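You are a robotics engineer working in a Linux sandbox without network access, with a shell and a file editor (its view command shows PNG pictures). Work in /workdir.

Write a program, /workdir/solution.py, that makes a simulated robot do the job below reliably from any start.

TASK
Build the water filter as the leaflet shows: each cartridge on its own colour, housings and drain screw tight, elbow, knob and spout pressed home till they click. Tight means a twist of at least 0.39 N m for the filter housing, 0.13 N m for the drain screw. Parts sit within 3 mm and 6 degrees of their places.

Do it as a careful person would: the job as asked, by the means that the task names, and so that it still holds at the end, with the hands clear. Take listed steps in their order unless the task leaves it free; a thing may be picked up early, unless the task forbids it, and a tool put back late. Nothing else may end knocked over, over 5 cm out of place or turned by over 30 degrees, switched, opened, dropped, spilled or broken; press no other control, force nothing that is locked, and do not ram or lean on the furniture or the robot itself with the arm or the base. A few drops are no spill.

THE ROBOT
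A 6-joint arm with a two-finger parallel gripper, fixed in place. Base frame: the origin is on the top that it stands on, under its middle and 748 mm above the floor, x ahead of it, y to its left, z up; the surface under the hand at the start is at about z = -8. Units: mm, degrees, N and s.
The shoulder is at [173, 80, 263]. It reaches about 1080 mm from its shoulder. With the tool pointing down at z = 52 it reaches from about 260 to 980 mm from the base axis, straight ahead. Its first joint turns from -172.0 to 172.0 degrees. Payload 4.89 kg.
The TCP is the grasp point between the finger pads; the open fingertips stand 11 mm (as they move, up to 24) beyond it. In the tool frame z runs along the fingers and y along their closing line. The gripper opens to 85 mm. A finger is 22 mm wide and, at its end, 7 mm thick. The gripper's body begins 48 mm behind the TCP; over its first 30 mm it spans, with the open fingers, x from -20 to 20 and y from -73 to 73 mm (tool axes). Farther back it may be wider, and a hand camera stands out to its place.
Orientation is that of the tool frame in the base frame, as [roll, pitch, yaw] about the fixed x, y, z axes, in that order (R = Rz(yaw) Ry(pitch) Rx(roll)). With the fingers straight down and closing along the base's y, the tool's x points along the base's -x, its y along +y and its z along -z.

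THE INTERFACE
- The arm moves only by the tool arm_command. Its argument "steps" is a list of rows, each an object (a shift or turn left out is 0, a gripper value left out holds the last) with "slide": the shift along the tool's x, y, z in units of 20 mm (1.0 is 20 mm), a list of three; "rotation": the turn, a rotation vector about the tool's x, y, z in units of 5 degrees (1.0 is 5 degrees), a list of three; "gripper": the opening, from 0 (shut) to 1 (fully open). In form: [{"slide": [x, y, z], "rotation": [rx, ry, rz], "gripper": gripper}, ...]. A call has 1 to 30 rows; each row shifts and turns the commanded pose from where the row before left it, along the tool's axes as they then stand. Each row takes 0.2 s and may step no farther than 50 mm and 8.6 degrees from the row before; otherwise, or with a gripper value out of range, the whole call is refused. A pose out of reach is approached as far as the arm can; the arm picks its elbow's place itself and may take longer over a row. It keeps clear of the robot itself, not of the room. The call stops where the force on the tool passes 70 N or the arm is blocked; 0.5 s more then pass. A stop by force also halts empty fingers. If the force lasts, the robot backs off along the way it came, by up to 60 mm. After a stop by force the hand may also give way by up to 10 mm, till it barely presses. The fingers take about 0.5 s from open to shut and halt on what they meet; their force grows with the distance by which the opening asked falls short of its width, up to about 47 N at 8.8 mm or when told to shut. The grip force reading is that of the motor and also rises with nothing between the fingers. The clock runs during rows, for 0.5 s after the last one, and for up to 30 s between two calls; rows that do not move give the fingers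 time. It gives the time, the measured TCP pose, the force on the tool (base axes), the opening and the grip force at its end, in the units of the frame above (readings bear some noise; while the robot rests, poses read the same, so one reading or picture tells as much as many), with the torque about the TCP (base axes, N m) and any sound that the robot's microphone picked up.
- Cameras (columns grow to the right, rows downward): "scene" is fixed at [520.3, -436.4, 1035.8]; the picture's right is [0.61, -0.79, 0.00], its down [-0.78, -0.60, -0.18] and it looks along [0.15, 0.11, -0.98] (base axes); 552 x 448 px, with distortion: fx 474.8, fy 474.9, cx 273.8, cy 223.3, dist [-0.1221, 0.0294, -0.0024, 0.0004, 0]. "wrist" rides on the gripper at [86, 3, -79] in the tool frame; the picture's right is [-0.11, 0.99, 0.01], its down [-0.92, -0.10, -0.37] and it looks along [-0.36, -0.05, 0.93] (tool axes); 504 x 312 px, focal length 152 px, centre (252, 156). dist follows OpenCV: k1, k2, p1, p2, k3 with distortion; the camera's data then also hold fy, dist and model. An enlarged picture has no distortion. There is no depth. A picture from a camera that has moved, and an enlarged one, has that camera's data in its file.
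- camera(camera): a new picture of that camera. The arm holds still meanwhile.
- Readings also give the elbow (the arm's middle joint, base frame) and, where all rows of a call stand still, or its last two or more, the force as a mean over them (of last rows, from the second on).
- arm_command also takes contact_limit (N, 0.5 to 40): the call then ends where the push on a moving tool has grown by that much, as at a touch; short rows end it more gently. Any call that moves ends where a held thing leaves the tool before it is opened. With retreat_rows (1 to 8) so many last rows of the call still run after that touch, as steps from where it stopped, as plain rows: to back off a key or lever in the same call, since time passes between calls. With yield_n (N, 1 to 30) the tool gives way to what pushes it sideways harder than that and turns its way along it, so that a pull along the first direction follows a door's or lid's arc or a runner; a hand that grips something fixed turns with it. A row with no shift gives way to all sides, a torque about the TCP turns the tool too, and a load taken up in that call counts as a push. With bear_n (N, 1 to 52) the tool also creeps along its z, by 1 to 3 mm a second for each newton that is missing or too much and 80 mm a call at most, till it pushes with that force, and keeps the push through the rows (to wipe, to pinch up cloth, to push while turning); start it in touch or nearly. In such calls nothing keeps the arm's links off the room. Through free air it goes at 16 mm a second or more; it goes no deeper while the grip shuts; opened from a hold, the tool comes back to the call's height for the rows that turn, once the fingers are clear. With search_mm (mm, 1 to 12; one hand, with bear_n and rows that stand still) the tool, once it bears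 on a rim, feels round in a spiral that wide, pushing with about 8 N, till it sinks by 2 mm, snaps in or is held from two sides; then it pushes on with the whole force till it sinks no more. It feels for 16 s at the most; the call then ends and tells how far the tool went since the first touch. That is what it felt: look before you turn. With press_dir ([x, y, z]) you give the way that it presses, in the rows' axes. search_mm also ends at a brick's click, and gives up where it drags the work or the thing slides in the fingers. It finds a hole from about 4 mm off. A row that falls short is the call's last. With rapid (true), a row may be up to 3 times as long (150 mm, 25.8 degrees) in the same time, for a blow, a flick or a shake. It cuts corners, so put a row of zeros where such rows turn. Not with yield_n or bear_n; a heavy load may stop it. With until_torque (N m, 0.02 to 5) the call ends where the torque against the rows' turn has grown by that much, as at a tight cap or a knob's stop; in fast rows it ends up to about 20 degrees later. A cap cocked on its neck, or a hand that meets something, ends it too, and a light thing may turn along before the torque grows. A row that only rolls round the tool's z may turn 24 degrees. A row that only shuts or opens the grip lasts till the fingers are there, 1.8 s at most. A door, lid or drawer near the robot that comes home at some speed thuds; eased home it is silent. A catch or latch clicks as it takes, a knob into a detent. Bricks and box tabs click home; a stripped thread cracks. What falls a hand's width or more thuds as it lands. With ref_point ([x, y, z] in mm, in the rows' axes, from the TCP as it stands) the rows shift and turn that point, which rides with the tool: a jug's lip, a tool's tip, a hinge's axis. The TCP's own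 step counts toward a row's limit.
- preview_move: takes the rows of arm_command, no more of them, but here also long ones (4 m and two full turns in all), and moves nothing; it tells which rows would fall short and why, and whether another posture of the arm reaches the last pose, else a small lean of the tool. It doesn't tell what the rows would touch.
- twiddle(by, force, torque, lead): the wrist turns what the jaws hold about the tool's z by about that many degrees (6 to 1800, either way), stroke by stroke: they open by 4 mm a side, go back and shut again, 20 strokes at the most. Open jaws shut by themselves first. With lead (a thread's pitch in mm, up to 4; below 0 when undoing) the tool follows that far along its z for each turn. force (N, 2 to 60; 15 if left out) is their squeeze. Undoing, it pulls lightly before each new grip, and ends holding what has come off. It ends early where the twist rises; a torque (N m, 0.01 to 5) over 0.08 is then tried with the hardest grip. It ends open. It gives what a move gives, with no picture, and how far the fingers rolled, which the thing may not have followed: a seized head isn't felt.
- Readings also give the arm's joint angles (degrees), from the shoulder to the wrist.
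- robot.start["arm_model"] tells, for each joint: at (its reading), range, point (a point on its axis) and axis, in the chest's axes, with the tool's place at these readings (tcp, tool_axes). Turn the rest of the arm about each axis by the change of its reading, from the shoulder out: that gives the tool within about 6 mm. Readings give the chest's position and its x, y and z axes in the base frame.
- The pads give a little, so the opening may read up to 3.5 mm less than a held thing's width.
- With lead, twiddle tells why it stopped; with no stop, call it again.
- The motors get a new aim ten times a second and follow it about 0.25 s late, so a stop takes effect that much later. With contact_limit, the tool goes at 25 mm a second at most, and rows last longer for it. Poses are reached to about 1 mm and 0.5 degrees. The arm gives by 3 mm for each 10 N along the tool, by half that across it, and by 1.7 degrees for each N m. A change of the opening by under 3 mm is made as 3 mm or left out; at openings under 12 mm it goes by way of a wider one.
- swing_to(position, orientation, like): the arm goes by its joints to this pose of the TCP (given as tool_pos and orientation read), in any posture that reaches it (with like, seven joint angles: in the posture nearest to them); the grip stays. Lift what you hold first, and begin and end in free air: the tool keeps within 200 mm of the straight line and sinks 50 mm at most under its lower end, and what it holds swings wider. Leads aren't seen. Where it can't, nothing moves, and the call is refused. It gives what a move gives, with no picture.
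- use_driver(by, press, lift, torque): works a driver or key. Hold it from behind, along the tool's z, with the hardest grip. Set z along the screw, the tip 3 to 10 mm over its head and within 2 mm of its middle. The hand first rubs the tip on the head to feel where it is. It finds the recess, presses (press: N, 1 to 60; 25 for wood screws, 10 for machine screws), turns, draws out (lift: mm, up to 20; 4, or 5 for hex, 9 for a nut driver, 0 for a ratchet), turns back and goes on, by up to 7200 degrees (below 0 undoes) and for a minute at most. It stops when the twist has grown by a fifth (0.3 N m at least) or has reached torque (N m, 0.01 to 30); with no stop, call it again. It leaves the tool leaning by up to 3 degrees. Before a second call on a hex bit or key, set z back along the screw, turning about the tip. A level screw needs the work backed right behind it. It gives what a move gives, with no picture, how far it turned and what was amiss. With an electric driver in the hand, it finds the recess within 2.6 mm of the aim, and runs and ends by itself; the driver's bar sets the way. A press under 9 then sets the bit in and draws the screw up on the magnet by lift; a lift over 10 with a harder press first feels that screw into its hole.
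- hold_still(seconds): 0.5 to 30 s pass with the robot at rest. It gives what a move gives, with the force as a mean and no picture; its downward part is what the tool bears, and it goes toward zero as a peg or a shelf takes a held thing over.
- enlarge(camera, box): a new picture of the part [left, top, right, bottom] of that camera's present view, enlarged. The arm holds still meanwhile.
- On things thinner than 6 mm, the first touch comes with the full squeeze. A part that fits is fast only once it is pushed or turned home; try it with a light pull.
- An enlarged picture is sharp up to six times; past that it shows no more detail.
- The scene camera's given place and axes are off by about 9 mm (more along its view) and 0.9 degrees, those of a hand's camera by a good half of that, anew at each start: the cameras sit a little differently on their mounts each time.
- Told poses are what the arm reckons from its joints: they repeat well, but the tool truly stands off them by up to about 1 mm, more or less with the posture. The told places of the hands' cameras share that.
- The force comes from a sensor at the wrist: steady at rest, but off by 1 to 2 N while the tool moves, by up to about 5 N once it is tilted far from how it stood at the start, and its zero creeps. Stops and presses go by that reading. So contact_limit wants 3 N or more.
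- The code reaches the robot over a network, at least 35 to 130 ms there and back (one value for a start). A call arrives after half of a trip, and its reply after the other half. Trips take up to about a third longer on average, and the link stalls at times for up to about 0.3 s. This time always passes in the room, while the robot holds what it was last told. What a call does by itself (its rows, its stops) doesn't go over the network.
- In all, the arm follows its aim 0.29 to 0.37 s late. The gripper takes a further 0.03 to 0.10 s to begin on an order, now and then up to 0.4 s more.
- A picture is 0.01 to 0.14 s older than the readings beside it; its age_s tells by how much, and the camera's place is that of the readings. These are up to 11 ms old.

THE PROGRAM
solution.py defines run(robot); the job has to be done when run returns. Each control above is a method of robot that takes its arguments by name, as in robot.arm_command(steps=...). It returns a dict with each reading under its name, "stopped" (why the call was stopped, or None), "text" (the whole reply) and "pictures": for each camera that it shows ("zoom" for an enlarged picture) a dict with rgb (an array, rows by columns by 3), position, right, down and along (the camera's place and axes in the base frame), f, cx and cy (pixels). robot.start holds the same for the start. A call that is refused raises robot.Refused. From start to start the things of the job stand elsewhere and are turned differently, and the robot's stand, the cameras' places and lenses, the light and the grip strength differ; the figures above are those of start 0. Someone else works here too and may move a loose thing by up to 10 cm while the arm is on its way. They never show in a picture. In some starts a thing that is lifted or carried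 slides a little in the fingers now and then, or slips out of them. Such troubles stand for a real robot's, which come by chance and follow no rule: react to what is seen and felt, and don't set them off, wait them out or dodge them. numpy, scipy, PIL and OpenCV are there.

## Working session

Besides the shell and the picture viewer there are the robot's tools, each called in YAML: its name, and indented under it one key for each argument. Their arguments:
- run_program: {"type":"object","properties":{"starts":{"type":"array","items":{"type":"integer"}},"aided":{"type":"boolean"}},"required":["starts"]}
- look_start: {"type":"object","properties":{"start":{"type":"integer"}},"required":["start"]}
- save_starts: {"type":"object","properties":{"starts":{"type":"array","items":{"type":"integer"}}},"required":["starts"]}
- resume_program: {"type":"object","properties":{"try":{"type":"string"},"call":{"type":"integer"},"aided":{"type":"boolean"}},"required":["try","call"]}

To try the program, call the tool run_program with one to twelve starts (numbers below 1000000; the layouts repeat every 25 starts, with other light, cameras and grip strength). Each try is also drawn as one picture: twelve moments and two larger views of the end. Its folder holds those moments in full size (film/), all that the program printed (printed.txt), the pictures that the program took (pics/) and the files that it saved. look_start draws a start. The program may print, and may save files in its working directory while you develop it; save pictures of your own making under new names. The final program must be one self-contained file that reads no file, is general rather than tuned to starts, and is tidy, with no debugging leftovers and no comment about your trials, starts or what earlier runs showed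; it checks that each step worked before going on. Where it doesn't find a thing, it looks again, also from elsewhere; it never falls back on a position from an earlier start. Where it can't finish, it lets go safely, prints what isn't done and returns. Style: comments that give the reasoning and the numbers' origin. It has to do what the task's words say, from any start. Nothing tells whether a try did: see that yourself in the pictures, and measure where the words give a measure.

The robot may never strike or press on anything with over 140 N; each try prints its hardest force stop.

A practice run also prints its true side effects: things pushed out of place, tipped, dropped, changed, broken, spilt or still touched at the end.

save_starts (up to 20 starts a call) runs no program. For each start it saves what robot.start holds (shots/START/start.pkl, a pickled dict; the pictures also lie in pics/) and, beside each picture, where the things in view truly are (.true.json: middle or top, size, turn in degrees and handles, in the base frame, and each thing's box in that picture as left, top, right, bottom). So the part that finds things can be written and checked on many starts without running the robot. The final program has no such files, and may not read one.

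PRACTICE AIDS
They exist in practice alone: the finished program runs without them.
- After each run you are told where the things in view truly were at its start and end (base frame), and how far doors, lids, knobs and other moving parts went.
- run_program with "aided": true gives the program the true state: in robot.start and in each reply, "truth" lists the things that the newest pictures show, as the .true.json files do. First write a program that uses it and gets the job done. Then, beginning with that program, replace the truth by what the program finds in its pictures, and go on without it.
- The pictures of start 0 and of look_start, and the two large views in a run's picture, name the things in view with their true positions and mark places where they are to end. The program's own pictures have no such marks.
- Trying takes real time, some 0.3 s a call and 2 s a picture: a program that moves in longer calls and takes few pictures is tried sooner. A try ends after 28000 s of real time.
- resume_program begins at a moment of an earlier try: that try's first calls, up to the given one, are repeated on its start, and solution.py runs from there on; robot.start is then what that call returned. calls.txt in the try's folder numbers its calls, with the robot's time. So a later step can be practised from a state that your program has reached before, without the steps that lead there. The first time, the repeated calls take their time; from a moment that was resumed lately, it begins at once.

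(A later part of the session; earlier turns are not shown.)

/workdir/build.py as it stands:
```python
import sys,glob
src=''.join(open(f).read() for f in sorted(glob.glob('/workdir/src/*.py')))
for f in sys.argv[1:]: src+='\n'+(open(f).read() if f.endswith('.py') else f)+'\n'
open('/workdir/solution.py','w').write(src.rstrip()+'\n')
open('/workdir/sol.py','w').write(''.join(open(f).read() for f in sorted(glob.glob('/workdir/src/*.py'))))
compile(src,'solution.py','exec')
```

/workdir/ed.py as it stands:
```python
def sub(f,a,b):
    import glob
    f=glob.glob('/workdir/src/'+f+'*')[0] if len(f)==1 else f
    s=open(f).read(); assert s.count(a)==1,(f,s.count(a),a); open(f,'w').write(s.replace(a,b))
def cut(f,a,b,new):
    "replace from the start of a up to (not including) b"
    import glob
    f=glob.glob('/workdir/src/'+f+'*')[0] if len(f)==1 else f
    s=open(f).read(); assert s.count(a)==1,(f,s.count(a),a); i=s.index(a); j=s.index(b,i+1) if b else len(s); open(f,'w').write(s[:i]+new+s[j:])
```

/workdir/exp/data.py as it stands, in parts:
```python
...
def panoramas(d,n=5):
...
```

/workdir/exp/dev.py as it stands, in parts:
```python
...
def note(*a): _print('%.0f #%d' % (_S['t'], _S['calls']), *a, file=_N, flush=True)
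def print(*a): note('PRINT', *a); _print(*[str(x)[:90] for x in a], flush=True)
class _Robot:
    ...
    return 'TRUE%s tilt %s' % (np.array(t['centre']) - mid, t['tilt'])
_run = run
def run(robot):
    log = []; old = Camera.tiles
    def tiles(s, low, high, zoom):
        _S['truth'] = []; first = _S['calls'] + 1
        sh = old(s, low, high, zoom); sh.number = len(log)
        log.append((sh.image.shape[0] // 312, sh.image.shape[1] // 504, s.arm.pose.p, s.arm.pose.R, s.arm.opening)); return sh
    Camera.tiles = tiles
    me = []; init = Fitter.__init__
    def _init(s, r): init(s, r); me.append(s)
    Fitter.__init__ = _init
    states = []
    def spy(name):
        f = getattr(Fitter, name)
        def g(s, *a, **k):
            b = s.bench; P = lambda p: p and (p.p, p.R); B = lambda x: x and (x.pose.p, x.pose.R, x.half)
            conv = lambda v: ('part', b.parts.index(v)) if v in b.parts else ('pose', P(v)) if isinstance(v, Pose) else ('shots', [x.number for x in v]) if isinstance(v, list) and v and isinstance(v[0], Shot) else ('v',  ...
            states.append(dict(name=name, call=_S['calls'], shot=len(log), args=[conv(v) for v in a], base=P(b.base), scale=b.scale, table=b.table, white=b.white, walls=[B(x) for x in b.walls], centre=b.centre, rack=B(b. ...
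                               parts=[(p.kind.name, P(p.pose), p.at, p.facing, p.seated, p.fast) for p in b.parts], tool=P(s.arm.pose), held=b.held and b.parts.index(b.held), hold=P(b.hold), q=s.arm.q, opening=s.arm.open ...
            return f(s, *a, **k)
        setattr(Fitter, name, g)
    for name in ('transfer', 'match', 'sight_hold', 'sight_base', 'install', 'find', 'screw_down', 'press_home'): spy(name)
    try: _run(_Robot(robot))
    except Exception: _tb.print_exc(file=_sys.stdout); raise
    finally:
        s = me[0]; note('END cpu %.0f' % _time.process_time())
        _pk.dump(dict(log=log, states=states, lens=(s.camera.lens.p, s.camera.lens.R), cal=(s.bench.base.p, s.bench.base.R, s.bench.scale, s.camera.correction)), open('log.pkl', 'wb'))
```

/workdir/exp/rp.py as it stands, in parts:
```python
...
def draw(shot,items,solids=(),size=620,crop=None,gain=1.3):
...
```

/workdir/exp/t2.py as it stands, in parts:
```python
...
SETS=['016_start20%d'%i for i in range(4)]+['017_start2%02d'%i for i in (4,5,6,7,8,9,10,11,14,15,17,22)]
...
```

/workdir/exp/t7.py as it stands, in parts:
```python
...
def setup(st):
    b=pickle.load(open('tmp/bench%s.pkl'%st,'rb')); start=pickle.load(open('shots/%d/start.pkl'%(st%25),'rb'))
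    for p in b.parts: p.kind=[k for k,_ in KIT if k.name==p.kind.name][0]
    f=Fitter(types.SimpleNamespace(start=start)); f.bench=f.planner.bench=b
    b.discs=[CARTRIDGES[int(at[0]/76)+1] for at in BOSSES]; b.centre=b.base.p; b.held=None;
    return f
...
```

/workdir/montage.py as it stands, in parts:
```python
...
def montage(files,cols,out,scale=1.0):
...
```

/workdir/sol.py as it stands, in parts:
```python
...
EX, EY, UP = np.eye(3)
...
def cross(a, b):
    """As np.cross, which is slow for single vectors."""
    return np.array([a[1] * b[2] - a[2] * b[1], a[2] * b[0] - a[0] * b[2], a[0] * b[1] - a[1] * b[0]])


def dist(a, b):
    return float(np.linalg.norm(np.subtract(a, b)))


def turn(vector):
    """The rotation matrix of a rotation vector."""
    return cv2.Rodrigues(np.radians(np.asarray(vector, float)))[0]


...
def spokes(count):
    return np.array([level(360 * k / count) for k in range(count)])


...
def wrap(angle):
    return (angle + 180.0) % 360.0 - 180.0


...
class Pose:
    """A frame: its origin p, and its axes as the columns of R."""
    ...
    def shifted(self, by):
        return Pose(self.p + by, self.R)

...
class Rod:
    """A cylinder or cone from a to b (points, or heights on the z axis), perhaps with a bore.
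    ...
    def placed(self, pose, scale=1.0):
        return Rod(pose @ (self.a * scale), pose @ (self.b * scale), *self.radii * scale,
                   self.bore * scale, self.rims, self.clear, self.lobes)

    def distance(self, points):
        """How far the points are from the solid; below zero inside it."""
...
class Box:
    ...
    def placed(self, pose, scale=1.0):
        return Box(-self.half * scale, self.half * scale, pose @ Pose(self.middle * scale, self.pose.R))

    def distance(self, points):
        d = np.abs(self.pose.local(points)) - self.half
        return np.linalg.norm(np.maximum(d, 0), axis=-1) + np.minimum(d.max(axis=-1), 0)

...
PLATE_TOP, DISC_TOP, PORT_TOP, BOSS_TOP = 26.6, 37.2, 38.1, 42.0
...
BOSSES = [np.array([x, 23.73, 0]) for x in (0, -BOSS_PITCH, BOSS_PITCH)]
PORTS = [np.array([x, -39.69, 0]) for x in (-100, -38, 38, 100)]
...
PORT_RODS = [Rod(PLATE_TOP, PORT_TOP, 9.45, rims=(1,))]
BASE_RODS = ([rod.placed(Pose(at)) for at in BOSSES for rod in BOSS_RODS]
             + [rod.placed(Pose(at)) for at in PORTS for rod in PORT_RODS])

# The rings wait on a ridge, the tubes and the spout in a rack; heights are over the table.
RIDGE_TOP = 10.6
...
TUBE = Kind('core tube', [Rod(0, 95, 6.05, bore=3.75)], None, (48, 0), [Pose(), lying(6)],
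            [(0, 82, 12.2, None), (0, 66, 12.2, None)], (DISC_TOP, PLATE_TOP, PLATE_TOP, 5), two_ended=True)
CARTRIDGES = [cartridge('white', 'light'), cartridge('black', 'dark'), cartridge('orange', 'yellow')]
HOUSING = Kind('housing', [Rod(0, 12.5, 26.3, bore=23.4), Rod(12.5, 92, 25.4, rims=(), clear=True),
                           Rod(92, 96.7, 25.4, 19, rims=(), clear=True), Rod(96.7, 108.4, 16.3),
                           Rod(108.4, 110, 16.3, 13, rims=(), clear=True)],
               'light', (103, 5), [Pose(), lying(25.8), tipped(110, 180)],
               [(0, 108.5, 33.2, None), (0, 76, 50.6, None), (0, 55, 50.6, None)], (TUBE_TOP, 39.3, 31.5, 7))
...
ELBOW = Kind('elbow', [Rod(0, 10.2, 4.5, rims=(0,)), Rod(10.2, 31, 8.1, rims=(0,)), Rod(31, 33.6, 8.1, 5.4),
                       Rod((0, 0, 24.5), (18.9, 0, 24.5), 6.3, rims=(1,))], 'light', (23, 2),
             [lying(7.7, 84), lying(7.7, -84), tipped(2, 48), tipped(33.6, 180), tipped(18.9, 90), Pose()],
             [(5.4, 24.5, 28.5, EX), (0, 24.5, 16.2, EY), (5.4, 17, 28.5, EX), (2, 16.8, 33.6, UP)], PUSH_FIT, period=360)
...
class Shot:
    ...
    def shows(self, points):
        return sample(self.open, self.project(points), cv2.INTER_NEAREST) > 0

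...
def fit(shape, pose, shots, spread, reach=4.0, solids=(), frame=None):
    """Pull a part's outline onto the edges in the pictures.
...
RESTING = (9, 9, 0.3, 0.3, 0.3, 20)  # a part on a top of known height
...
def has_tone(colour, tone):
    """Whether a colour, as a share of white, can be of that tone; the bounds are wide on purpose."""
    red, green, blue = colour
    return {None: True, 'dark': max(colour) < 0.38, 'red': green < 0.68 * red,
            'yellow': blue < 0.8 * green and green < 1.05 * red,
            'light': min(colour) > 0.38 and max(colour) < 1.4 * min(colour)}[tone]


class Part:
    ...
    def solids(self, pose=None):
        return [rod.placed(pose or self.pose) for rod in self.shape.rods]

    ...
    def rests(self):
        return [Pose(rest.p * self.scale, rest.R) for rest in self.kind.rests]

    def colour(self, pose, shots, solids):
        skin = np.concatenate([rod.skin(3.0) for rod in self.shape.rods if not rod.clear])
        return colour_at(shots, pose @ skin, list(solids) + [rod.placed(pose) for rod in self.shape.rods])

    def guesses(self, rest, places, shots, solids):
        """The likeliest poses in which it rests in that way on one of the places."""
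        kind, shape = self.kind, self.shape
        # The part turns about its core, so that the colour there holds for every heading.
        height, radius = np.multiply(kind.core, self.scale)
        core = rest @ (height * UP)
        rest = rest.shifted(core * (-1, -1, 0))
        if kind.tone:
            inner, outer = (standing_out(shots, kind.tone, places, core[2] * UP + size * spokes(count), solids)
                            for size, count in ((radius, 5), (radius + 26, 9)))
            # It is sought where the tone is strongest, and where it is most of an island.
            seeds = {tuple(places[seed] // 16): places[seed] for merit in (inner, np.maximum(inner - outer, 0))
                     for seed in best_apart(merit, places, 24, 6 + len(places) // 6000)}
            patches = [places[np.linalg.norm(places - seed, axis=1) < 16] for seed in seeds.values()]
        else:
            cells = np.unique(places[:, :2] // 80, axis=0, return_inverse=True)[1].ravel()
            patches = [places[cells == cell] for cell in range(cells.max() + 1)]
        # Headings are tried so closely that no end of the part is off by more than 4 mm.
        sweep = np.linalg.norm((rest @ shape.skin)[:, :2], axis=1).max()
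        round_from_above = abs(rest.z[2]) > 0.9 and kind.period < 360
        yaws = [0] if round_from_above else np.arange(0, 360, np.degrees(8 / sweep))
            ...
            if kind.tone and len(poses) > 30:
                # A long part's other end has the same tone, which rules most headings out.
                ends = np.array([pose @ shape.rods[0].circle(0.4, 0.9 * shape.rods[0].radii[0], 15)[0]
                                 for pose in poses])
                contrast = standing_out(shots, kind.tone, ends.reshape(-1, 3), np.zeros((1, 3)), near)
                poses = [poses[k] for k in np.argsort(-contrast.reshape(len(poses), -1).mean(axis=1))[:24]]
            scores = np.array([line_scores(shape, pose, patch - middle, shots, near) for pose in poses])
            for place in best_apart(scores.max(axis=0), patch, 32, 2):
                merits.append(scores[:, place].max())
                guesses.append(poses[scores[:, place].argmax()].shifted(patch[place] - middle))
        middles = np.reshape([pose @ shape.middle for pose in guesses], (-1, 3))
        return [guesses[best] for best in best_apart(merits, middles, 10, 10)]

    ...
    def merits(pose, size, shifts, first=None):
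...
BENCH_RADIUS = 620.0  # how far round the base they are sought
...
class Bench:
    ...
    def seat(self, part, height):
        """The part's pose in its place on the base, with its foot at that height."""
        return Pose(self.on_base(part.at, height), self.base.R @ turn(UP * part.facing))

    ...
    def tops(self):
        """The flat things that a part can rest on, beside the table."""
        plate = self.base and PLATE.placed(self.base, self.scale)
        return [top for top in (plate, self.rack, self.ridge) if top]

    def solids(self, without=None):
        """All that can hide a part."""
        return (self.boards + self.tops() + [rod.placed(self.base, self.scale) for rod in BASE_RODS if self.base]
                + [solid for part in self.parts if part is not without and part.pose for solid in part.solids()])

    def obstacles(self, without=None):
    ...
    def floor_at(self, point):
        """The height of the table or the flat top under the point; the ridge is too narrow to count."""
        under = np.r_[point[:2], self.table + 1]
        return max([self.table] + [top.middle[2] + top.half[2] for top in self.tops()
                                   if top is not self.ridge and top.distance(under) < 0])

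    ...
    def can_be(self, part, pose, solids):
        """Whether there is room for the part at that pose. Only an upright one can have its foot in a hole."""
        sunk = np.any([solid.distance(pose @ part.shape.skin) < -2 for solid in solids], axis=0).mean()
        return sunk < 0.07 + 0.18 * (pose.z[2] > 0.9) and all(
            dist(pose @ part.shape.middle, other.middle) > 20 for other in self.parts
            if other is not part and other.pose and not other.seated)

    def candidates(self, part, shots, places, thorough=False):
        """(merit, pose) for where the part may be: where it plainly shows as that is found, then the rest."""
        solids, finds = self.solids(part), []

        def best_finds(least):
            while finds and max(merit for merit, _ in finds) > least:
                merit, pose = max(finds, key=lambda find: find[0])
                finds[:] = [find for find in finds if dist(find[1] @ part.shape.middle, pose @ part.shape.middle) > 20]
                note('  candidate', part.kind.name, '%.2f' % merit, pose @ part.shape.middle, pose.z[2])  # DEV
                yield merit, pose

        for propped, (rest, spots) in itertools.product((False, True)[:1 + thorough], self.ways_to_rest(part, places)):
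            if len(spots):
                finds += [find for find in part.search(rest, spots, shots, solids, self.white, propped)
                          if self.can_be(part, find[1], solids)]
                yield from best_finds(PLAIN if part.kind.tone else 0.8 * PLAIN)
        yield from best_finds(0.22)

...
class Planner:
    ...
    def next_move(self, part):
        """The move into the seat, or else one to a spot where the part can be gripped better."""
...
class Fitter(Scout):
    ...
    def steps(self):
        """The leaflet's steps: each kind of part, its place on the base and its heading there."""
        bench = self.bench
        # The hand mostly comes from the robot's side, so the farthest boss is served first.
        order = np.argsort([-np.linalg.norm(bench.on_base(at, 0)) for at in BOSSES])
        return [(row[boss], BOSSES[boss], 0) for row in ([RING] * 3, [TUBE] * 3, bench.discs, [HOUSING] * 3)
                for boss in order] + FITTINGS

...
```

```bash
cd /workdir && export OMP_NUM_THREADS=1 OPENBLAS_NUM_THREADS=1 && python3 - <<'E'
from ed import *
sub('c','''             + [rod.placed(Pose(at)) for at in PORTS for rod in PORT_RODS])
''','''             + [rod.placed(Pose(at)) for at in PORTS for rod in PORT_RODS])
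BOSS_CORES = [Rod(PLATE_TOP, DISC_TOP - 0.5, 19.1, bore=6.5).placed(Pose(at)) for at in BOSSES]
''')
sub('f',"        return (self.boards + self.tops() + [rod.placed(self.base, self.scale) for rod in BASE_RODS if self.base]\n",
"        return (self.boards + self.tops()\n                + [rod.placed(self.base, self.scale) for rod in BASE_RODS + BOSS_CORES if self.base]\n")
sub('e',"6 + len(places) // 6000)}","8 + int(len(places) / 100 / shape.reach))}")
E
python3 build.py exp/dev.py; rm -f tmp/m1.png && cat > tmp/t.py <<'E'
import sys; sys.path+=['.','exp']
from t8 import *
from t2 import SETS
from rp import draw,montage
sol.note=lambda *a:0
def one(d):
    st=int(d[-3:]); f=setup(st); b=f.bench; P,B,s=panoramas('runs/'+d); out='%d'%st
    places=b.places(b.base.p,BENCH_RADIUS)
    p=[p for p in b.parts if p.kind is ELBOW][0]; solids=b.solids(p); t=time.time()
    for rest in p.rests()[:2]:
        G=p.guesses(rest,places,P,solids); F=[fit(p.shape,g,P,RESTING,4.0,solids) for g in G]
        out+=' | '+' '.join('%d%s%s%s'%(100*m,'*'*(dist(g@p.shape.middle,p.middle)<12),'s'*int(not b.can_be(p,g,solids)),'c'*int(not has_tone(p.colour(g,P,solids)/b.white,'light'))) for g,m in F)
    sh=min([x for x in P if x.shows(p.middle)],key=lambda x:dist(x.eye,p.middle))
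    return out+' %.0fs'%(time.time()-t),draw(sh,[(p.shape,p.pose)],crop=p.middle+12*spokes(8),size=310,gain=1)
from multiprocessing import Pool
I=[]
for l,im in Pool(2).imap(one,SETS): print(l,flush=True); I.append(im)
montage(I,6,'tmp/m1.png')
E
python3 tmp/t.py
```

```text
200 | 29s 19* 34s 21s 49s 17sc 22c 19 20 26 | 24s 19* 37s 17s 34s 38s 15c 19sc 24sc 24c 17s
201 | 21* 28s 15s 15sc 17sc 16s 19sc 23 19 13 | 51* 19sc 20sc 19s 29sc 15s 20 15 14 22 15s
202 | 21* 25s 26s 23sc 17sc 20sc 23sc 23sc 13 16sc | 48* 33sc 23s 24s 18 20c 21sc 13c 16sc 17sc 15s
203 | 19 38s 19 26s 22sc 28 22s 14sc 22c 21c | 49* 32s 26sc 16s 25c 23 24s 20sc 17s 23sc 14s
204 | 18sc 35sc 25s 19* 21* 17s 19c 27sc 22c 20sc | 23s 28sc 34* 21 20sc 20sc 26c 12c 15sc 15 15s
205 | 25* 31s 11s 21s 22s 18 18s 26s 19sc 15 | 49* 17s 23s 24s 24s 23c 26sc 23s 28s 19s 15s
206 | 12c 19* 25s 14s 19s 28s 18* 19 12sc 18sc | 52* 30s 17c 16s 24s 15s 19sc 18 24sc 21c 16s
207 | 20* 20* 27sc 29s 37sc 21s 30sc 22c 20c 23c | 54* 15 26s 23sc 30c 33sc 28s 20sc 16s 26sc 14s
208 | 19* 33s 22s 37s 30s 34sc 24c 17s 24 28s | 49* 21s 29s 25c 25s 24s 20s 33s 23sc 17 15s
209 | 23* 25sc 30s 26sc 20sc 15 24sc 21s 18sc 19c | 53* 34s 35sc 20s 16 20s 20sc 20sc 23sc 16 15s
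210 | 22s 32s 21* 31s 21c 21 23 25sc 19*c 19sc | 40* 28s 39s 35s 32sc 21 19c 17*c 28s 29sc 14s
211 | 37sc 37s 23* 22* 21c 17sc 24s 21sc 20 17 | 49* 38sc 24sc 21sc 25sc 17sc 17sc 30c 21 16sc 15s
214 | 35s 24* 29s 21sc 16sc 16sc 20sc 23s 21c 18sc | 39* 31s 33s 33s 26s 16sc 18 19sc 19sc 26sc 16s
215 | 17* 27c 21s 19 23c 33s 21sc 22s 22sc 15s | 55* 33s 16 29s 30c 27sc 18s 23c 25sc 21s 14s
217 | 31s 34sc 19s 19* 27sc 22c 18c 22sc 26sc 33sc | 45* 28sc 34sc 32s 27s 34 21c 36sc 19c 32sc 16s
222 | 25* 14 16 16 16sc 21c 25sc 20sc 18 15 | 53* 21 16s 20 18sc 20c 26sc 16 16sc 21sc 16s
```

View /workdir/tmp/m1.png

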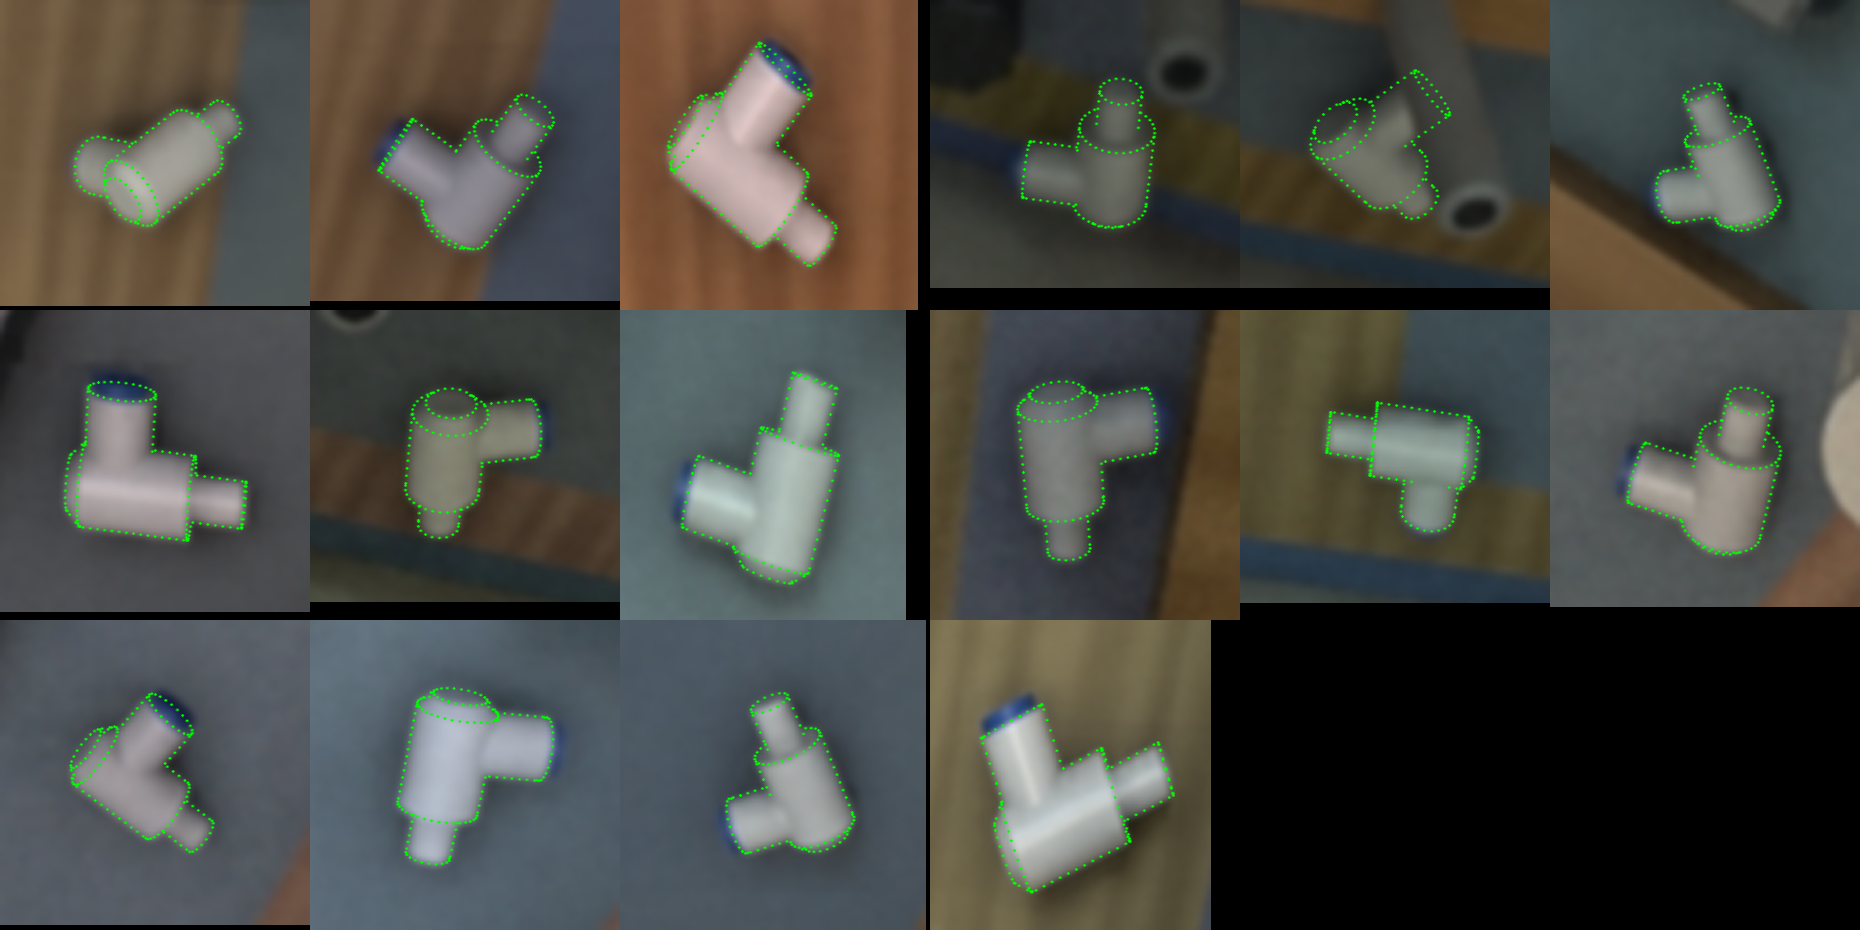

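```bash
cd /workdir && export OMP_NUM_THREADS=1 OPENBLAS_NUM_THREADS=1 && python3 - <<'E'
from ed import *
sub('e','''    def guesses(self''','''    def has_room(self, pose, solids):
        """Whether it is about clear of the solids at that pose. Only an upright part can have its foot in a hole."""
        sunk = np.any([solid.distance(pose @ self.shape.skin) < -2 for solid in solids], axis=0).mean()
        return sunk < 0.07 + 0.18 * (pose.z[2] > 0.9)

    def guesses(self''')
sub('e','''                merits.append(scores[:, place].max())
                guesses.append(poses[scores[:, place].argmax()].shifted(patch[place] - middle))
''','''                guesses.append(poses[scores[:, place].argmax()].shifted(patch[place] - middle))
                merits.append(scores[:, place].max() * self.has_room(guesses[-1], near))
''')
cut('f','''        """Whether there is room for the part at that pose. Only''',"    def candidates(",'''        return part.has_room(pose, solids) and all(
            dist(pose @ part.shape.middle, other.middle) > 20 for other in self.parts
            if other is not part and other.pose and not other.seated)

''')
# dev: final truth relative to base
sub('exp/dev.py',"    try: _run(_Robot(robot))\n","    try: _run(_Robot(robot)); _final(me[0], robot)\n")
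sub('exp/dev.py',"_run = run\n",'''def _final(f, robot):
    "judge the end state from the truth (aided only)"
    T = robot.camera(camera='scene').get('truth') or []
    T += robot.camera(camera='wrist').get('truth') or []
    B = [t for t in T if t['name'] == 'filter base']
    for t in T if B else ():
        off = turn(-UP * B[0]['turn']) @ (np.array(t['centre']) - B[0]['centre']) / f.bench.scale + 21 * UP
        if np.hypot(*off[:2]) < 140: note('FINAL', t['name'], off, 'turn %.0f' % wrap(t['turn'] - B[0]['turn']), 'tilt', t.get('tilt'))
_run = run
''')
E
head -c 700 shots/14/pics/*scene*.true.json
```

```text
{"time_s": 0.0, "things": [{"name": "filter base", "centre": [668.0, -236.0, 18.0], "size": [283.0, 141.0, 50.0], "yaw": -36.0, "tilt": 0, "foot_top_z": [-7.0, 43.0], "box": [207, 175, 325, 240]}, {"name": "seal ring", "centre": [535.0, -318.0, 8.0], "size": [61.0, 61.0, 5.0], "yaw": 139.0, "tilt": 0, "foot_top_z": [5.0, 11.0], "box": [242, 241, 269, 263]}, {"name": "core tube", "centre": [857.0, -510.0, 53.0], "size": [14.0, 14.0, 112.0], "yaw": -8.0, "tilt": 0, "foot_top_z": [-3.0, 109.0], "box": [389, 176, 404, 209]}, {"name": "sediment cartridge", "centre": [715.0, -98.0, 41.0], "size": [42.0, 42.0, 96.0], "yaw": 113.0, "tilt": 0, "foot_top_z": [-7.0, 89.0], "box": [226, 149, 246, 185]},
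```

```bash
cd /workdir && export OMP_NUM_THREADS=1 OPENBLAS_NUM_THREADS=1 && sed -i "s/\['turn'\]/['yaw']/g" exp/dev.py && python3 build.py exp/dev.py && cat > exp/mc.py <<'E'
"Monte Carlo of drops: is there a grasp?  cases saved to tmp/mc.pkl"
from t7 import *
def stage(st,number):
    f=setup(st); b=f.bench
    for k,(kind,at,facing) in enumerate(f.steps()[:number+1]):
        p=[p for p in b.parts if p.kind is kind and p.at is None][0]; p.at,p.facing=at,facing
        if k<number: p.pose=b.seat(p,kind.home); p.seated=True
    return f,p
def sample_drop(f,p,rng):
    b=f.bench; S=b.solids(p)+b.walls
    def gap(pose):
        pts=pose@p.shape.skin; pts=pts[pts[:,2]>pts[:,2].min()+1.5]
        return min(s.distance(pts).min() for s in S if dist(s.middle,pts[0])<s.reach+200)
    while 1:
        c=p.middle+rng.choice([0,0,rng.random(),1])*(b.seat(p,0).p-p.middle)+rng.normal(0,35,3); c[2]=b.floor_at(c)
        R=p.rests(); r=R[rng.integers(min(len(R),3))]
        if p.kind in (TUBE,HOUSING,*CARTRIDGES): r=R[1]
        pose=Pose(c,turn(UP*rng.uniform(0,360)))@r.shifted(-(r@p.shape.middle)*(1,1,0))
        if gap(pose)>0.2: break
    if abs(pose.z[2])<0.3 and p.kind.period<360 and c[2]==b.table:
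        d=cross(pose.z,UP)*rng.choice([-1,1])
        for k in range(int(rng.exponential(40))):
            if gap(pose.shifted(d))<0: break
            pose=pose.shifted(d)
    return pose,gap(pose)
if __name__=='__main__':
    rng=np.random.default_rng(1); C=[]
    for k in range(320):
        st=int(rng.choice(list(range(200,212))+[214,215,217,222])); n=k%16; f,p=stage(st,n); p.pose,g=sample_drop(f,p,rng); t=time.time()
        try: c=f.planner.next_move(p).cost
        except Trouble: c=np.inf
        C.append((st,n,p.pose.p,p.pose.R,g,c)); print(st,n,p.kind.name,'%.1f %.0f %.0fs'%(g,c,time.time()-t),flush=True); pickle.dump(C,open('tmp/mc.pkl','wb'))
E
cp -r src tmp/src_022; (nice -n 19 python3 exp/mc.py > tmp/mc.txt 2>&1 &); sleep 45; cat tmp/mc.txt
```

```text
207 0 seal ring 78.3 13 5s
211 1 seal ring 8.7 13 4s
204 2 seal ring 1.4 13 3s
206 3 core tube 0.0 16 0s
214 4 core tube 4.0 14 0s
217 5 core tube 6.3 15 1s
209 6 orange cartridge 17.1 23 0s
215 7 black cartridge 32.5 10 1s
201 8 white cartridge 73.0 9 0s
201 9 housing 50.6 19 1s
222 10 housing 79.3 14 1s
214 11 housing 88.4 13 2s
202 12 drain screw 4.4 11 1s
217 13 elbow 39.8 39 0s
204 14 knob 22.8 16 0s
200 15 spout 0.5 inf 0s
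210 0 seal ring 3.6 50 5s
209 1 seal ring 29.3 13 4s
210 2 seal ring 1.4 14 4s
208 3 core tube 6.3 11 0s
203 4 core tube 4.0 15 0s
202 5 core tube 4.0 inf 0s
203 6 white cartridge 0.8 13 0s
214 7 black cartridge 195.0 9 1s
222 8 white cartridge 6.5 11 1s
203 9 housing 100.8 13 1s
202 10 housing 117.7 36 0s
215 11 housing 113.6 13 1s
201 12 drain screw 15.0 4 2s
211 13 elbow 49.7 54 2s
217 14 knob 32.9 7 0s
```

run_program:
  starts: [210,211,212,213,214,215,217,203]
  aided: true

```text
start 210: the program ran to its end; ended at 1176 s after 668 calls; force stops 0; side effects: none; picture: runs/022_start210/film.png
truly, at the start (base frame, mm): filter base middle [666.0, -172.0, 20.0], turned -24.0 degrees; seal ring middle [408.0, -155.0, 14.0], turned 176.0 degrees; core tube middle [815.0, -377.0, 52.0], turned -175.0 degrees; sediment cartridge middle [556.0, -12.0, 41.0], turned -63.0 degrees; seal ring middle [487.0, -210.0, 14.0], turned -48.0 degrees; core tube middle [867.0, -338.0, 52.0], turned -166.0 degrees; carbon cartridge middle [471.0, -10.0, 41.0], turned 62.0 degrees; seal ring middle [570.0, -263.0, 14.0], turned 124.0 degrees; core tube middle [918.0, -298.0, 52.0], turned -179.0 degrees; resin cartridge middle [301.0, -272.0, 41.0], turned -158.0 degrees; filter housing middle [328.0, -27.0, 25.0], turned -115.0 degrees; filter housing middle [402.0, 134.0, 25.0], turned 136.0 degrees; filter housing middle [560.0, 181.0, 24.0], turned 137.0 degrees; inlet elbow middle [799.0, -522.0, 5.0], turned 139.0 degrees; drain screw middle [944.0, -345.0, 10.0], turned 141.0 degrees; flow knob middle [877.0, -442.0, 12.0], turned -164.0 degrees
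truly, at the end (base frame, mm): filter base middle [666.0, -172.0, 20.0], turned -25.0 degrees; seal ring middle [604.0, -116.0, 28.0], turned 176.0 degrees; sediment cartridge middle [605.0, -117.0, 80.0], turned -80.0 degrees; carbon cartridge middle [677.0, -150.0, 80.0], turned 53.0 degrees; seal ring middle [677.0, -150.0, 28.0], turned 122.0 degrees; resin cartridge middle [748.0, -183.0, 80.0], turned -120.0 degrees; filter housing middle [605.0, -117.0, 88.0], turned -101.0 degrees; filter housing middle [677.0, -150.0, 88.0], turned -102.0 degrees; filter housing middle [748.0, -183.0, 88.0], turned 20.0 degrees; inlet elbow middle [548.0, -163.0, 45.0], turned -25.0 degrees; drain screw middle [613.0, -193.0, 39.0], turned 104.0 degrees; flow knob middle [685.0, -227.0, 41.0], turned -27.0 degrees; filter spout middle [733.0, -273.0, 94.0], turned -29.0 degrees; seal rest middle [485.0, -219.0, 5.0], turned -34.0 degrees
seal ring: it has shifted
The water filter is built.

start 211: the program ran to its end; ended at 2731 s after 1549 calls; force stops 1, the hardest at 74 N; side effects: none; picture: runs/022_start211/film.png
truly, at the start (base frame, mm): filter base middle [754.0, -206.0, 20.0], turned -52.0 degrees; seal ring middle [573.0, -250.0, 9.0], turned 143.0 degrees; core tube middle [888.0, -490.0, 56.0], turned -90.0 degrees; sediment cartridge middle [876.0, -113.0, 43.0], turned -49.0 degrees; core tube middle [942.0, -438.0, 56.0], turned 159.0 degrees; carbon cartridge middle [557.0, -369.0, 43.0], turned -80.0 degrees; seal ring middle [719.0, -393.0, 9.0], turned 120.0 degrees; core tube middle [997.0, -386.0, 56.0], turned -135.0 degrees; resin cartridge middle [421.0, -124.0, 43.0], turned -106.0 degrees; filter housing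 middle [639.0, -26.0, 25.0], turned -153.0 degrees; filter housing middle [364.0, -212.0, 24.0], turned -173.0 degrees; filter housing middle [470.0, 66.0, 25.0], turned -34.0 degrees; inlet elbow middle [929.0, -181.0, 3.0], turned 70.0 degrees; drain screw middle [730.0, -468.0, 8.0], turned -41.0 degrees; flow knob middle [686.0, -516.0, 10.0], turned 37.0 degrees; filter spout middle [1052.0, -304.0, 76.0], turned 91.0 degrees
truly, at the end (base frame, mm): filter base middle [765.0, -400.0, 26.0], turned 33.0 degrees; sediment cartridge middle [671.0, -420.0, 93.0], turned 41.0 degrees; seal ring middle [826.0, -326.0, 32.0], turned -127.0 degrees; carbon cartridge middle [747.0, -372.0, 92.0], turned 23.0 degrees; resin cartridge middle [825.0, -322.0, 92.0], turned -3.0 degrees; filter housing middle [747.0, -370.0, 102.0], turned -108.0 degrees; filter housing middle [670.0, -420.0, 103.0], turned -54.0 degrees; filter housing middle [824.0, -321.0, 101.0], turned 71.0 degrees; inlet elbow middle [682.0, -508.0, 60.0], turned 35.0 degrees; filter spout middle [904.0, -389.0, 116.0], turned 37.0 degrees; pinion gear middle [403.0, -51.0, 3.0], turned -57.0 degrees
housing: it won't go into its seat
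housing: it won't go into its seat
housing: it won't go into its seat
housing: it doesn't come up
elbow: it has slipped out of the jaws
spout: it doesn't come up
spout: it won't go into its seat
spout: the jaws missed it
spout: it is nowhere to be seen
spout: no way to grip it
spout: it is nowhere to be seen
spout: stopped in row 8: the force on the tool passed its limit at 74 N (the readings are 
spout: it is nowhere to be seen
spout: it is nowhere to be seen
spout: it is nowhere to be seen
Not done: spout

start 212: the program ran to its end; ended at 1275 s after 732 calls; force stops 0; side effects: none; picture: runs/022_start212/film.png
truly, at the start (base frame, mm): filter base middle [664.0, -227.0, 13.0], turned -41.0 degrees; seal ring middle [510.0, -240.0, 6.0], turned -19.0 degrees; core tube middle [814.0, -448.0, 45.0], turned 19.0 degrees; sediment cartridge middle [357.0, -86.0, 34.0], turned -122.0 degrees; seal ring middle [586.0, -301.0, 6.0], turned 155.0 degrees; core tube middle [862.0, -404.0, 45.0], turned -94.0 degrees; carbon cartridge middle [495.0, -147.0, 34.0], turned -46.0 degrees; seal ring middle [648.0, -359.0, 6.0], turned -42.0 degrees; core tube middle [910.0, -359.0, 45.0], turned 135.0 degrees; resin cartridge middle [622.0, -42.0, 34.0], turned -43.0 degrees; filter housing middle [330.0, -339.0, 17.0], turned 88.0 degrees; filter housing middle [420.0, -48.0, 18.0], turned 135.0 degrees; filter housing middle [531.0, 91.0, 18.0], turned -154.0 degrees; inlet elbow middle [739.0, -120.0, -1.0], turned -89.0 degrees; drain screw middle [562.0, -405.0, 3.0], turned 92.0 degrees; flow knob middle [788.0, -159.0, 5.0], turned 153.0 degrees
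truly, at the end (base frame, mm): filter base middle [662.0, -226.0, 13.0], turned -42.0 degrees; seal ring middle [679.0, -207.0, 21.0], turned -4.0 degrees; sediment cartridge middle [619.0, -156.0, 73.0], turned -116.0 degrees; carbon cartridge middle [678.0, -208.0, 73.0], turned -40.0 degrees; seal ring middle [738.0, -261.0, 21.0], turned -26.0 degrees; resin cartridge middle [737.0, -260.0, 73.0], turned -45.0 degrees; filter housing middle [738.0, -260.0, 81.0], turned -22.0 degrees; filter housing middle [619.0, -155.0, 81.0], turned 72.0 degrees; filter housing middle [679.0, -208.0, 81.0], turned 9.0 degrees; inlet elbow middle [551.0, -183.0, 38.0], turned -42.0 degrees; drain screw middle [605.0, -231.0, 32.0], turned 99.0 degrees; flow knob middle [664.0, -283.0, 34.0], turned -131.0 degrees; filter spout middle [698.0, -342.0, 87.0], turned -43.0 degrees; seal rest middle [581.0, -299.0, -3.0], turned -41.0 degrees
housing: the jaws missed it
The water filter is built.

start 213: the program ran to its end; ended at 1180 s after 698 calls; force stops 0; side effects: none; picture: runs/022_start213/film.png
truly, at the start (base frame, mm): filter base middle [685.0, -89.0, 15.0], turned -28.0 degrees; seal ring middle [527.0, -161.0, 6.0], turned 139.0 degrees; core tube middle [820.0, -383.0, 49.0], turned 150.0 degrees; sediment cartridge middle [487.0, -260.0, 37.0], turned -90.0 degrees; seal ring middle [595.0, -228.0, 6.0], turned 162.0 degrees; core tube middle [857.0, -323.0, 49.0], turned 112.0 degrees; carbon cartridge middle [622.0, 99.0, 37.0], turned -71.0 degrees; seal ring middle [661.0, -291.0, 6.0], turned 131.0 degrees; core tube middle [893.0, -262.0, 49.0], turned -39.0 degrees; resin cartridge middle [692.0, 41.0, 37.0], turned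 -151.0 degrees; filter housing middle [430.0, 132.0, 20.0], turned 119.0 degrees; filter housing middle [494.0, 28.0, 20.0], turned -164.0 degrees; filter housing middle [431.0, -63.0, 20.0], turned -33.0 degrees; inlet elbow middle [872.0, -395.0, -1.0], turned 14.0 degrees; drain screw middle [608.0, -324.0, 4.0], turned -45.0 degrees; flow knob middle [693.0, -402.0, 6.0], turned -113.0 degrees
truly, at the end (base frame, mm): filter base middle [684.0, -90.0, 15.0], turned -28.0 degrees; seal ring middle [696.0, -66.0, 24.0], turned 169.0 degrees; sediment cartridge middle [620.0, -26.0, 80.0], turned -63.0 degrees; seal ring middle [620.0, -26.0, 24.0], turned -173.0 degrees; carbon cartridge middle [696.0, -66.0, 80.0], turned -88.0 degrees; seal ring middle [772.0, -108.0, 24.0], turned 163.0 degrees; resin cartridge middle [772.0, -108.0, 80.0], turned -156.0 degrees; filter housing middle [696.0, -67.0, 89.0], turned -3.0 degrees; filter housing middle [772.0, -107.0, 89.0], turned 58.0 degrees; filter housing middle [621.0, -26.0, 89.0], turned -108.0 degrees; inlet elbow middle [556.0, -73.0, 41.0], turned -29.0 degrees; drain screw middle [625.0, -109.0, 35.0], turned 61.0 degrees; flow knob middle [700.0, -150.0, 37.0], turned -27.0 degrees; filter spout middle [751.0, -204.0, 95.0], turned -29.0 degrees; seal rest middle [593.0, -226.0, -3.0], turned -46.0 degrees
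The water filter is built.

start 214: the program ran to its end; ended at 1283 s after 724 calls; force stops 0; side effects: none; picture: runs/022_start214/film.png
truly, at the start (base frame, mm): filter base middle [668.0, -235.0, 18.0], turned -36.0 degrees; seal ring middle [535.0, -318.0, 8.0], turned 139.0 degrees; core tube middle [857.0, -510.0, 53.0], turned -8.0 degrees; sediment cartridge middle [715.0, -97.0, 41.0], turned 113.0 degrees; seal ring middle [608.0, -364.0, 8.0], turned -54.0 degrees; core tube middle [919.0, -470.0, 53.0], turned -150.0 degrees; carbon cartridge middle [484.0, -386.0, 41.0], turned -39.0 degrees; seal ring middle [667.0, -414.0, 8.0], turned -43.0 degrees; core tube middle [980.0, -430.0, 53.0], turned 137.0 degrees; resin cartridge middle [473.0, -156.0, 41.0], turned 29.0 degrees; filter housing middle [331.0, -204.0, 22.0], turned -143.0 degrees; filter housing middle [396.0, -82.0, 23.0], turned 93.0 degrees; filter housing middle [531.0, 39.0, 23.0], turned 55.0 degrees; inlet elbow middle [871.0, -223.0, 1.0], turned -57.0 degrees; drain screw middle [618.0, -457.0, 6.0], turned 151.0 degrees; flow knob middle [716.0, -539.0, 7.0], turned 153.0 degrees
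truly, at the end (base frame, mm): filter base middle [671.0, -236.0, 18.0], turned -36.0 degrees; sediment cartridge middle [616.0, -161.0, 85.0], turned 94.0 degrees; seal ring middle [758.0, -267.0, 27.0], turned -53.0 degrees; carbon cartridge middle [687.0, -214.0, 85.0], turned -21.0 degrees; seal ring middle [687.0, -215.0, 27.0], turned -29.0 degrees; resin cartridge middle [759.0, -267.0, 85.0], turned 38.0 degrees; filter housing middle [615.0, -162.0, 94.0], turned -27.0 degrees; filter housing middle [687.0, -214.0, 94.0], turned -132.0 degrees; filter housing middle [759.0, -267.0, 94.0], turned -12.0 degrees; inlet elbow middle [542.0, -200.0, 45.0], turned -39.0 degrees; drain screw middle [607.0, -248.0, 39.0], turned 112.0 degrees; flow knob middle [679.0, -301.0, 41.0], turned -114.0 degrees; filter spout middle [724.0, -363.0, 100.0], turned -36.0 degrees
knob: it is not where it was
The water filter is built.

start 215: the program ran to its end; ended at 925 s after 530 calls; force stops 0; side effects: none; picture: runs/022_start215/film.png
truly, at the start (base frame, mm): filter base middle [635.0, -274.0, 16.0], turned -46.0 degrees; seal ring middle [444.0, -309.0, 6.0], turned 165.0 degrees; core tube middle [710.0, -586.0, 51.0], turned 65.0 degrees; sediment cartridge middle [345.0, -296.0, 39.0], turned 86.0 degrees; seal ring middle [515.0, -376.0, 6.0], turned 134.0 degrees; core tube middle [766.0, -540.0, 51.0], turned 145.0 degrees; carbon cartridge middle [431.0, 78.0, 39.0], turned -84.0 degrees; seal ring middle [582.0, -435.0, 6.0], turned 168.0 degrees; core tube middle [822.0, -494.0, 51.0], turned 105.0 degrees; resin cartridge middle [390.0, -69.0, 39.0], turned 38.0 degrees; filter housing middle [470.0, -124.0, 21.0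], turned 179.0 degrees; filter housing middle [293.0, -213.0, 21.0], turned -102.0 degrees; filter housing middle [499.0, -10.0, 21.0], turned 153.0 degrees; inlet elbow middle [606.0, -68.0, 0.0], turned -108.0 degrees; drain screw middle [823.0, -614.0, 2.0], turned 44.0 degrees; flow knob middle [516.0, -512.0, 7.0], turned -69.0 degrees
truly, at the end (base frame, mm): filter base middle [635.0, -275.0, 16.0], turned -46.0 degrees; seal ring middle [717.0, -320.0, 25.0], turned -178.0 degrees; sediment cartridge middle [593.0, -192.0, 83.0], turned 121.0 degrees; seal ring middle [654.0, -256.0, 25.0], turned 134.0 degrees; carbon cartridge middle [655.0, -256.0, 83.0], turned -100.0 degrees; seal ring middle [593.0, -193.0, 25.0], turned 176.0 degrees; resin cartridge middle [716.0, -319.0, 83.0], turned 41.0 degrees; filter housing middle [655.0, -256.0, 92.0], turned 147.0 degrees; filter housing middle [593.0, -193.0, 92.0], turned -108.0 degrees; filter housing middle [716.0, -319.0, 92.0], turned -139.0 degrees; inlet elbow middle [606.0, -68.0, 0.0], turned -108.0 degrees; drain screw middle [823.0, -614.0, 2.0], turned 44.0 degrees; flow knob middle [516.0, -512.0, 7.0], turned -69.0 degrees; filter spout middle [880.0, -418.0, 71.0], turned 85.0 degrees; seal rest middle [516.0, -371.0, -3.0], turned -41.0 degrees
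housing: it is not where it was
housing: it doesn't come up
drain screw: something is in the way
drain screw: something is in the way
drain screw: something is in the way
drain screw: something is in the way
drain screw: something is in the way
Not done: drain screw, elbow, knob, spout

start 217: the program ran to its end; ended at 1198 s after 710 calls; force stops 0; side effects: none; picture: runs/022_start217/film.png
truly, at the start (base frame, mm): filter base middle [597.0, -259.0, 16.0], turned 134.0 degrees; seal ring middle [468.0, -312.0, 9.0], turned -49.0 degrees; core tube middle [626.0, -621.0, 47.0], turned 146.0 degrees; sediment cartridge middle [535.0, -45.0, 37.0], turned 117.0 degrees; seal ring middle [490.0, -397.0, 9.0], turned 115.0 degrees; core tube middle [680.0, -586.0, 47.0], turned 54.0 degrees; carbon cartridge middle [611.0, -85.0, 37.0], turned -8.0 degrees; seal ring middle [524.0, -480.0, 9.0], turned -68.0 degrees; core tube middle [735.0, -551.0, 47.0], turned -13.0 degrees; resin cartridge middle [418.0, -77.0, 37.0], turned 48.0 degrees; filter housing middle [386.0, -191.0, 51.0], turned 122.0 degrees; filter housing middle [264.0, -342.0, 20.0], turned 87.0 degrees; filter housing middle [466.0, 67.0, 20.0], turned -67.0 degrees; inlet elbow middle [796.0, -268.0, 1.0], turned 89.0 degrees; drain screw middle [761.0, -636.0, 6.0], turned -76.0 degrees; flow knob middle [789.0, -597.0, 8.0], turned 122.0 degrees
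truly, at the end (base frame, mm): filter base middle [599.0, -257.0, 16.0], turned 131.0 degrees; sediment cartridge middle [633.0, -331.0, 76.0], turned 88.0 degrees; seal ring middle [634.0, -332.0, 24.0], turned 139.0 degrees; carbon cartridge middle [581.0, -272.0, 76.0], turned -32.0 degrees; seal ring middle [581.0, -273.0, 24.0], turned -44.0 degrees; resin cartridge middle [529.0, -214.0, 76.0], turned 31.0 degrees; filter housing middle [633.0, -332.0, 84.0], turned -124.0 degrees; filter housing middle [581.0, -273.0, 84.0], turned 140.0 degrees; filter housing middle [529.0, -213.0, 84.0], turned -114.0 degrees; inlet elbow middle [704.0, -313.0, 40.0], turned 132.0 degrees; drain screw middle [657.0, -259.0, 35.0], turned 9.0 degrees; flow knob middle [604.0, -199.0, 37.0], turned 42.0 degrees; filter spout middle [578.0, -137.0, 89.0], turned 130.0 degrees
The water filter is built.

start 203: the program ran to its end; ended at 1281 s after 708 calls; force stops 0; side effects: none; picture: runs/022_start203/film.png
truly, at the start (base frame, mm): filter base middle [689.0, -191.0, 23.0], turned 125.0 degrees; seal ring middle [476.0, -231.0, 12.0], turned 140.0 degrees; core tube middle [687.0, -531.0, 58.0], turned -8.0 degrees; sediment cartridge middle [440.0, -337.0, 46.0], turned -135.0 degrees; seal ring middle [522.0, -311.0, 12.0], turned -49.0 degrees; core tube middle [750.0, -492.0, 58.0], turned 141.0 degrees; carbon cartridge middle [560.0, 8.0, 46.0], turned -53.0 degrees; seal ring middle [567.0, -384.0, 12.0], turned -63.0 degrees; core tube middle [813.0, -452.0, 58.0], turned -99.0 degrees; resin cartridge middle [587.0, 64.0, 46.0], turned 154.0 degrees; filter housing middle [333.0, -313.0, 27.0], turned -4.0 degrees; filter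 housing middle [418.0, -120.0, 27.0], turned -51.0 degrees; filter housing middle [453.0, 90.0, 27.0], turned -30.0 degrees; inlet elbow middle [899.0, -515.0, 6.0], turned 61.0 degrees; drain screw middle [510.0, -438.0, 11.0], turned -41.0 degrees; flow knob middle [844.0, -521.0, 13.0], turned 141.0 degrees
truly, at the end (base frame, mm): filter base middle [688.0, -189.0, 23.0], turned 125.0 degrees; sediment cartridge middle [717.0, -278.0, 90.0], turned -113.0 degrees; seal ring middle [614.0, -131.0, 32.0], turned -16.0 degrees; carbon cartridge middle [665.0, -205.0, 90.0], turned -109.0 degrees; resin cartridge middle [614.0, -131.0, 90.0], turned 139.0 degrees; filter housing middle [614.0, -132.0, 100.0], turned -155.0 degrees; filter housing middle [666.0, -205.0, 100.0], turned -154.0 degrees; filter housing middle [718.0, -279.0, 100.0], turned -152.0 degrees; inlet elbow middle [800.0, -265.0, 50.0], turned 125.0 degrees; drain screw middle [753.0, -198.0, 44.0], turned -46.0 degrees; flow knob middle [701.0, -125.0, 46.0], turned 35.0 degrees; filter spout middle [678.0, -50.0, 106.0], turned 128.0 degrees
The water filter is built.
```

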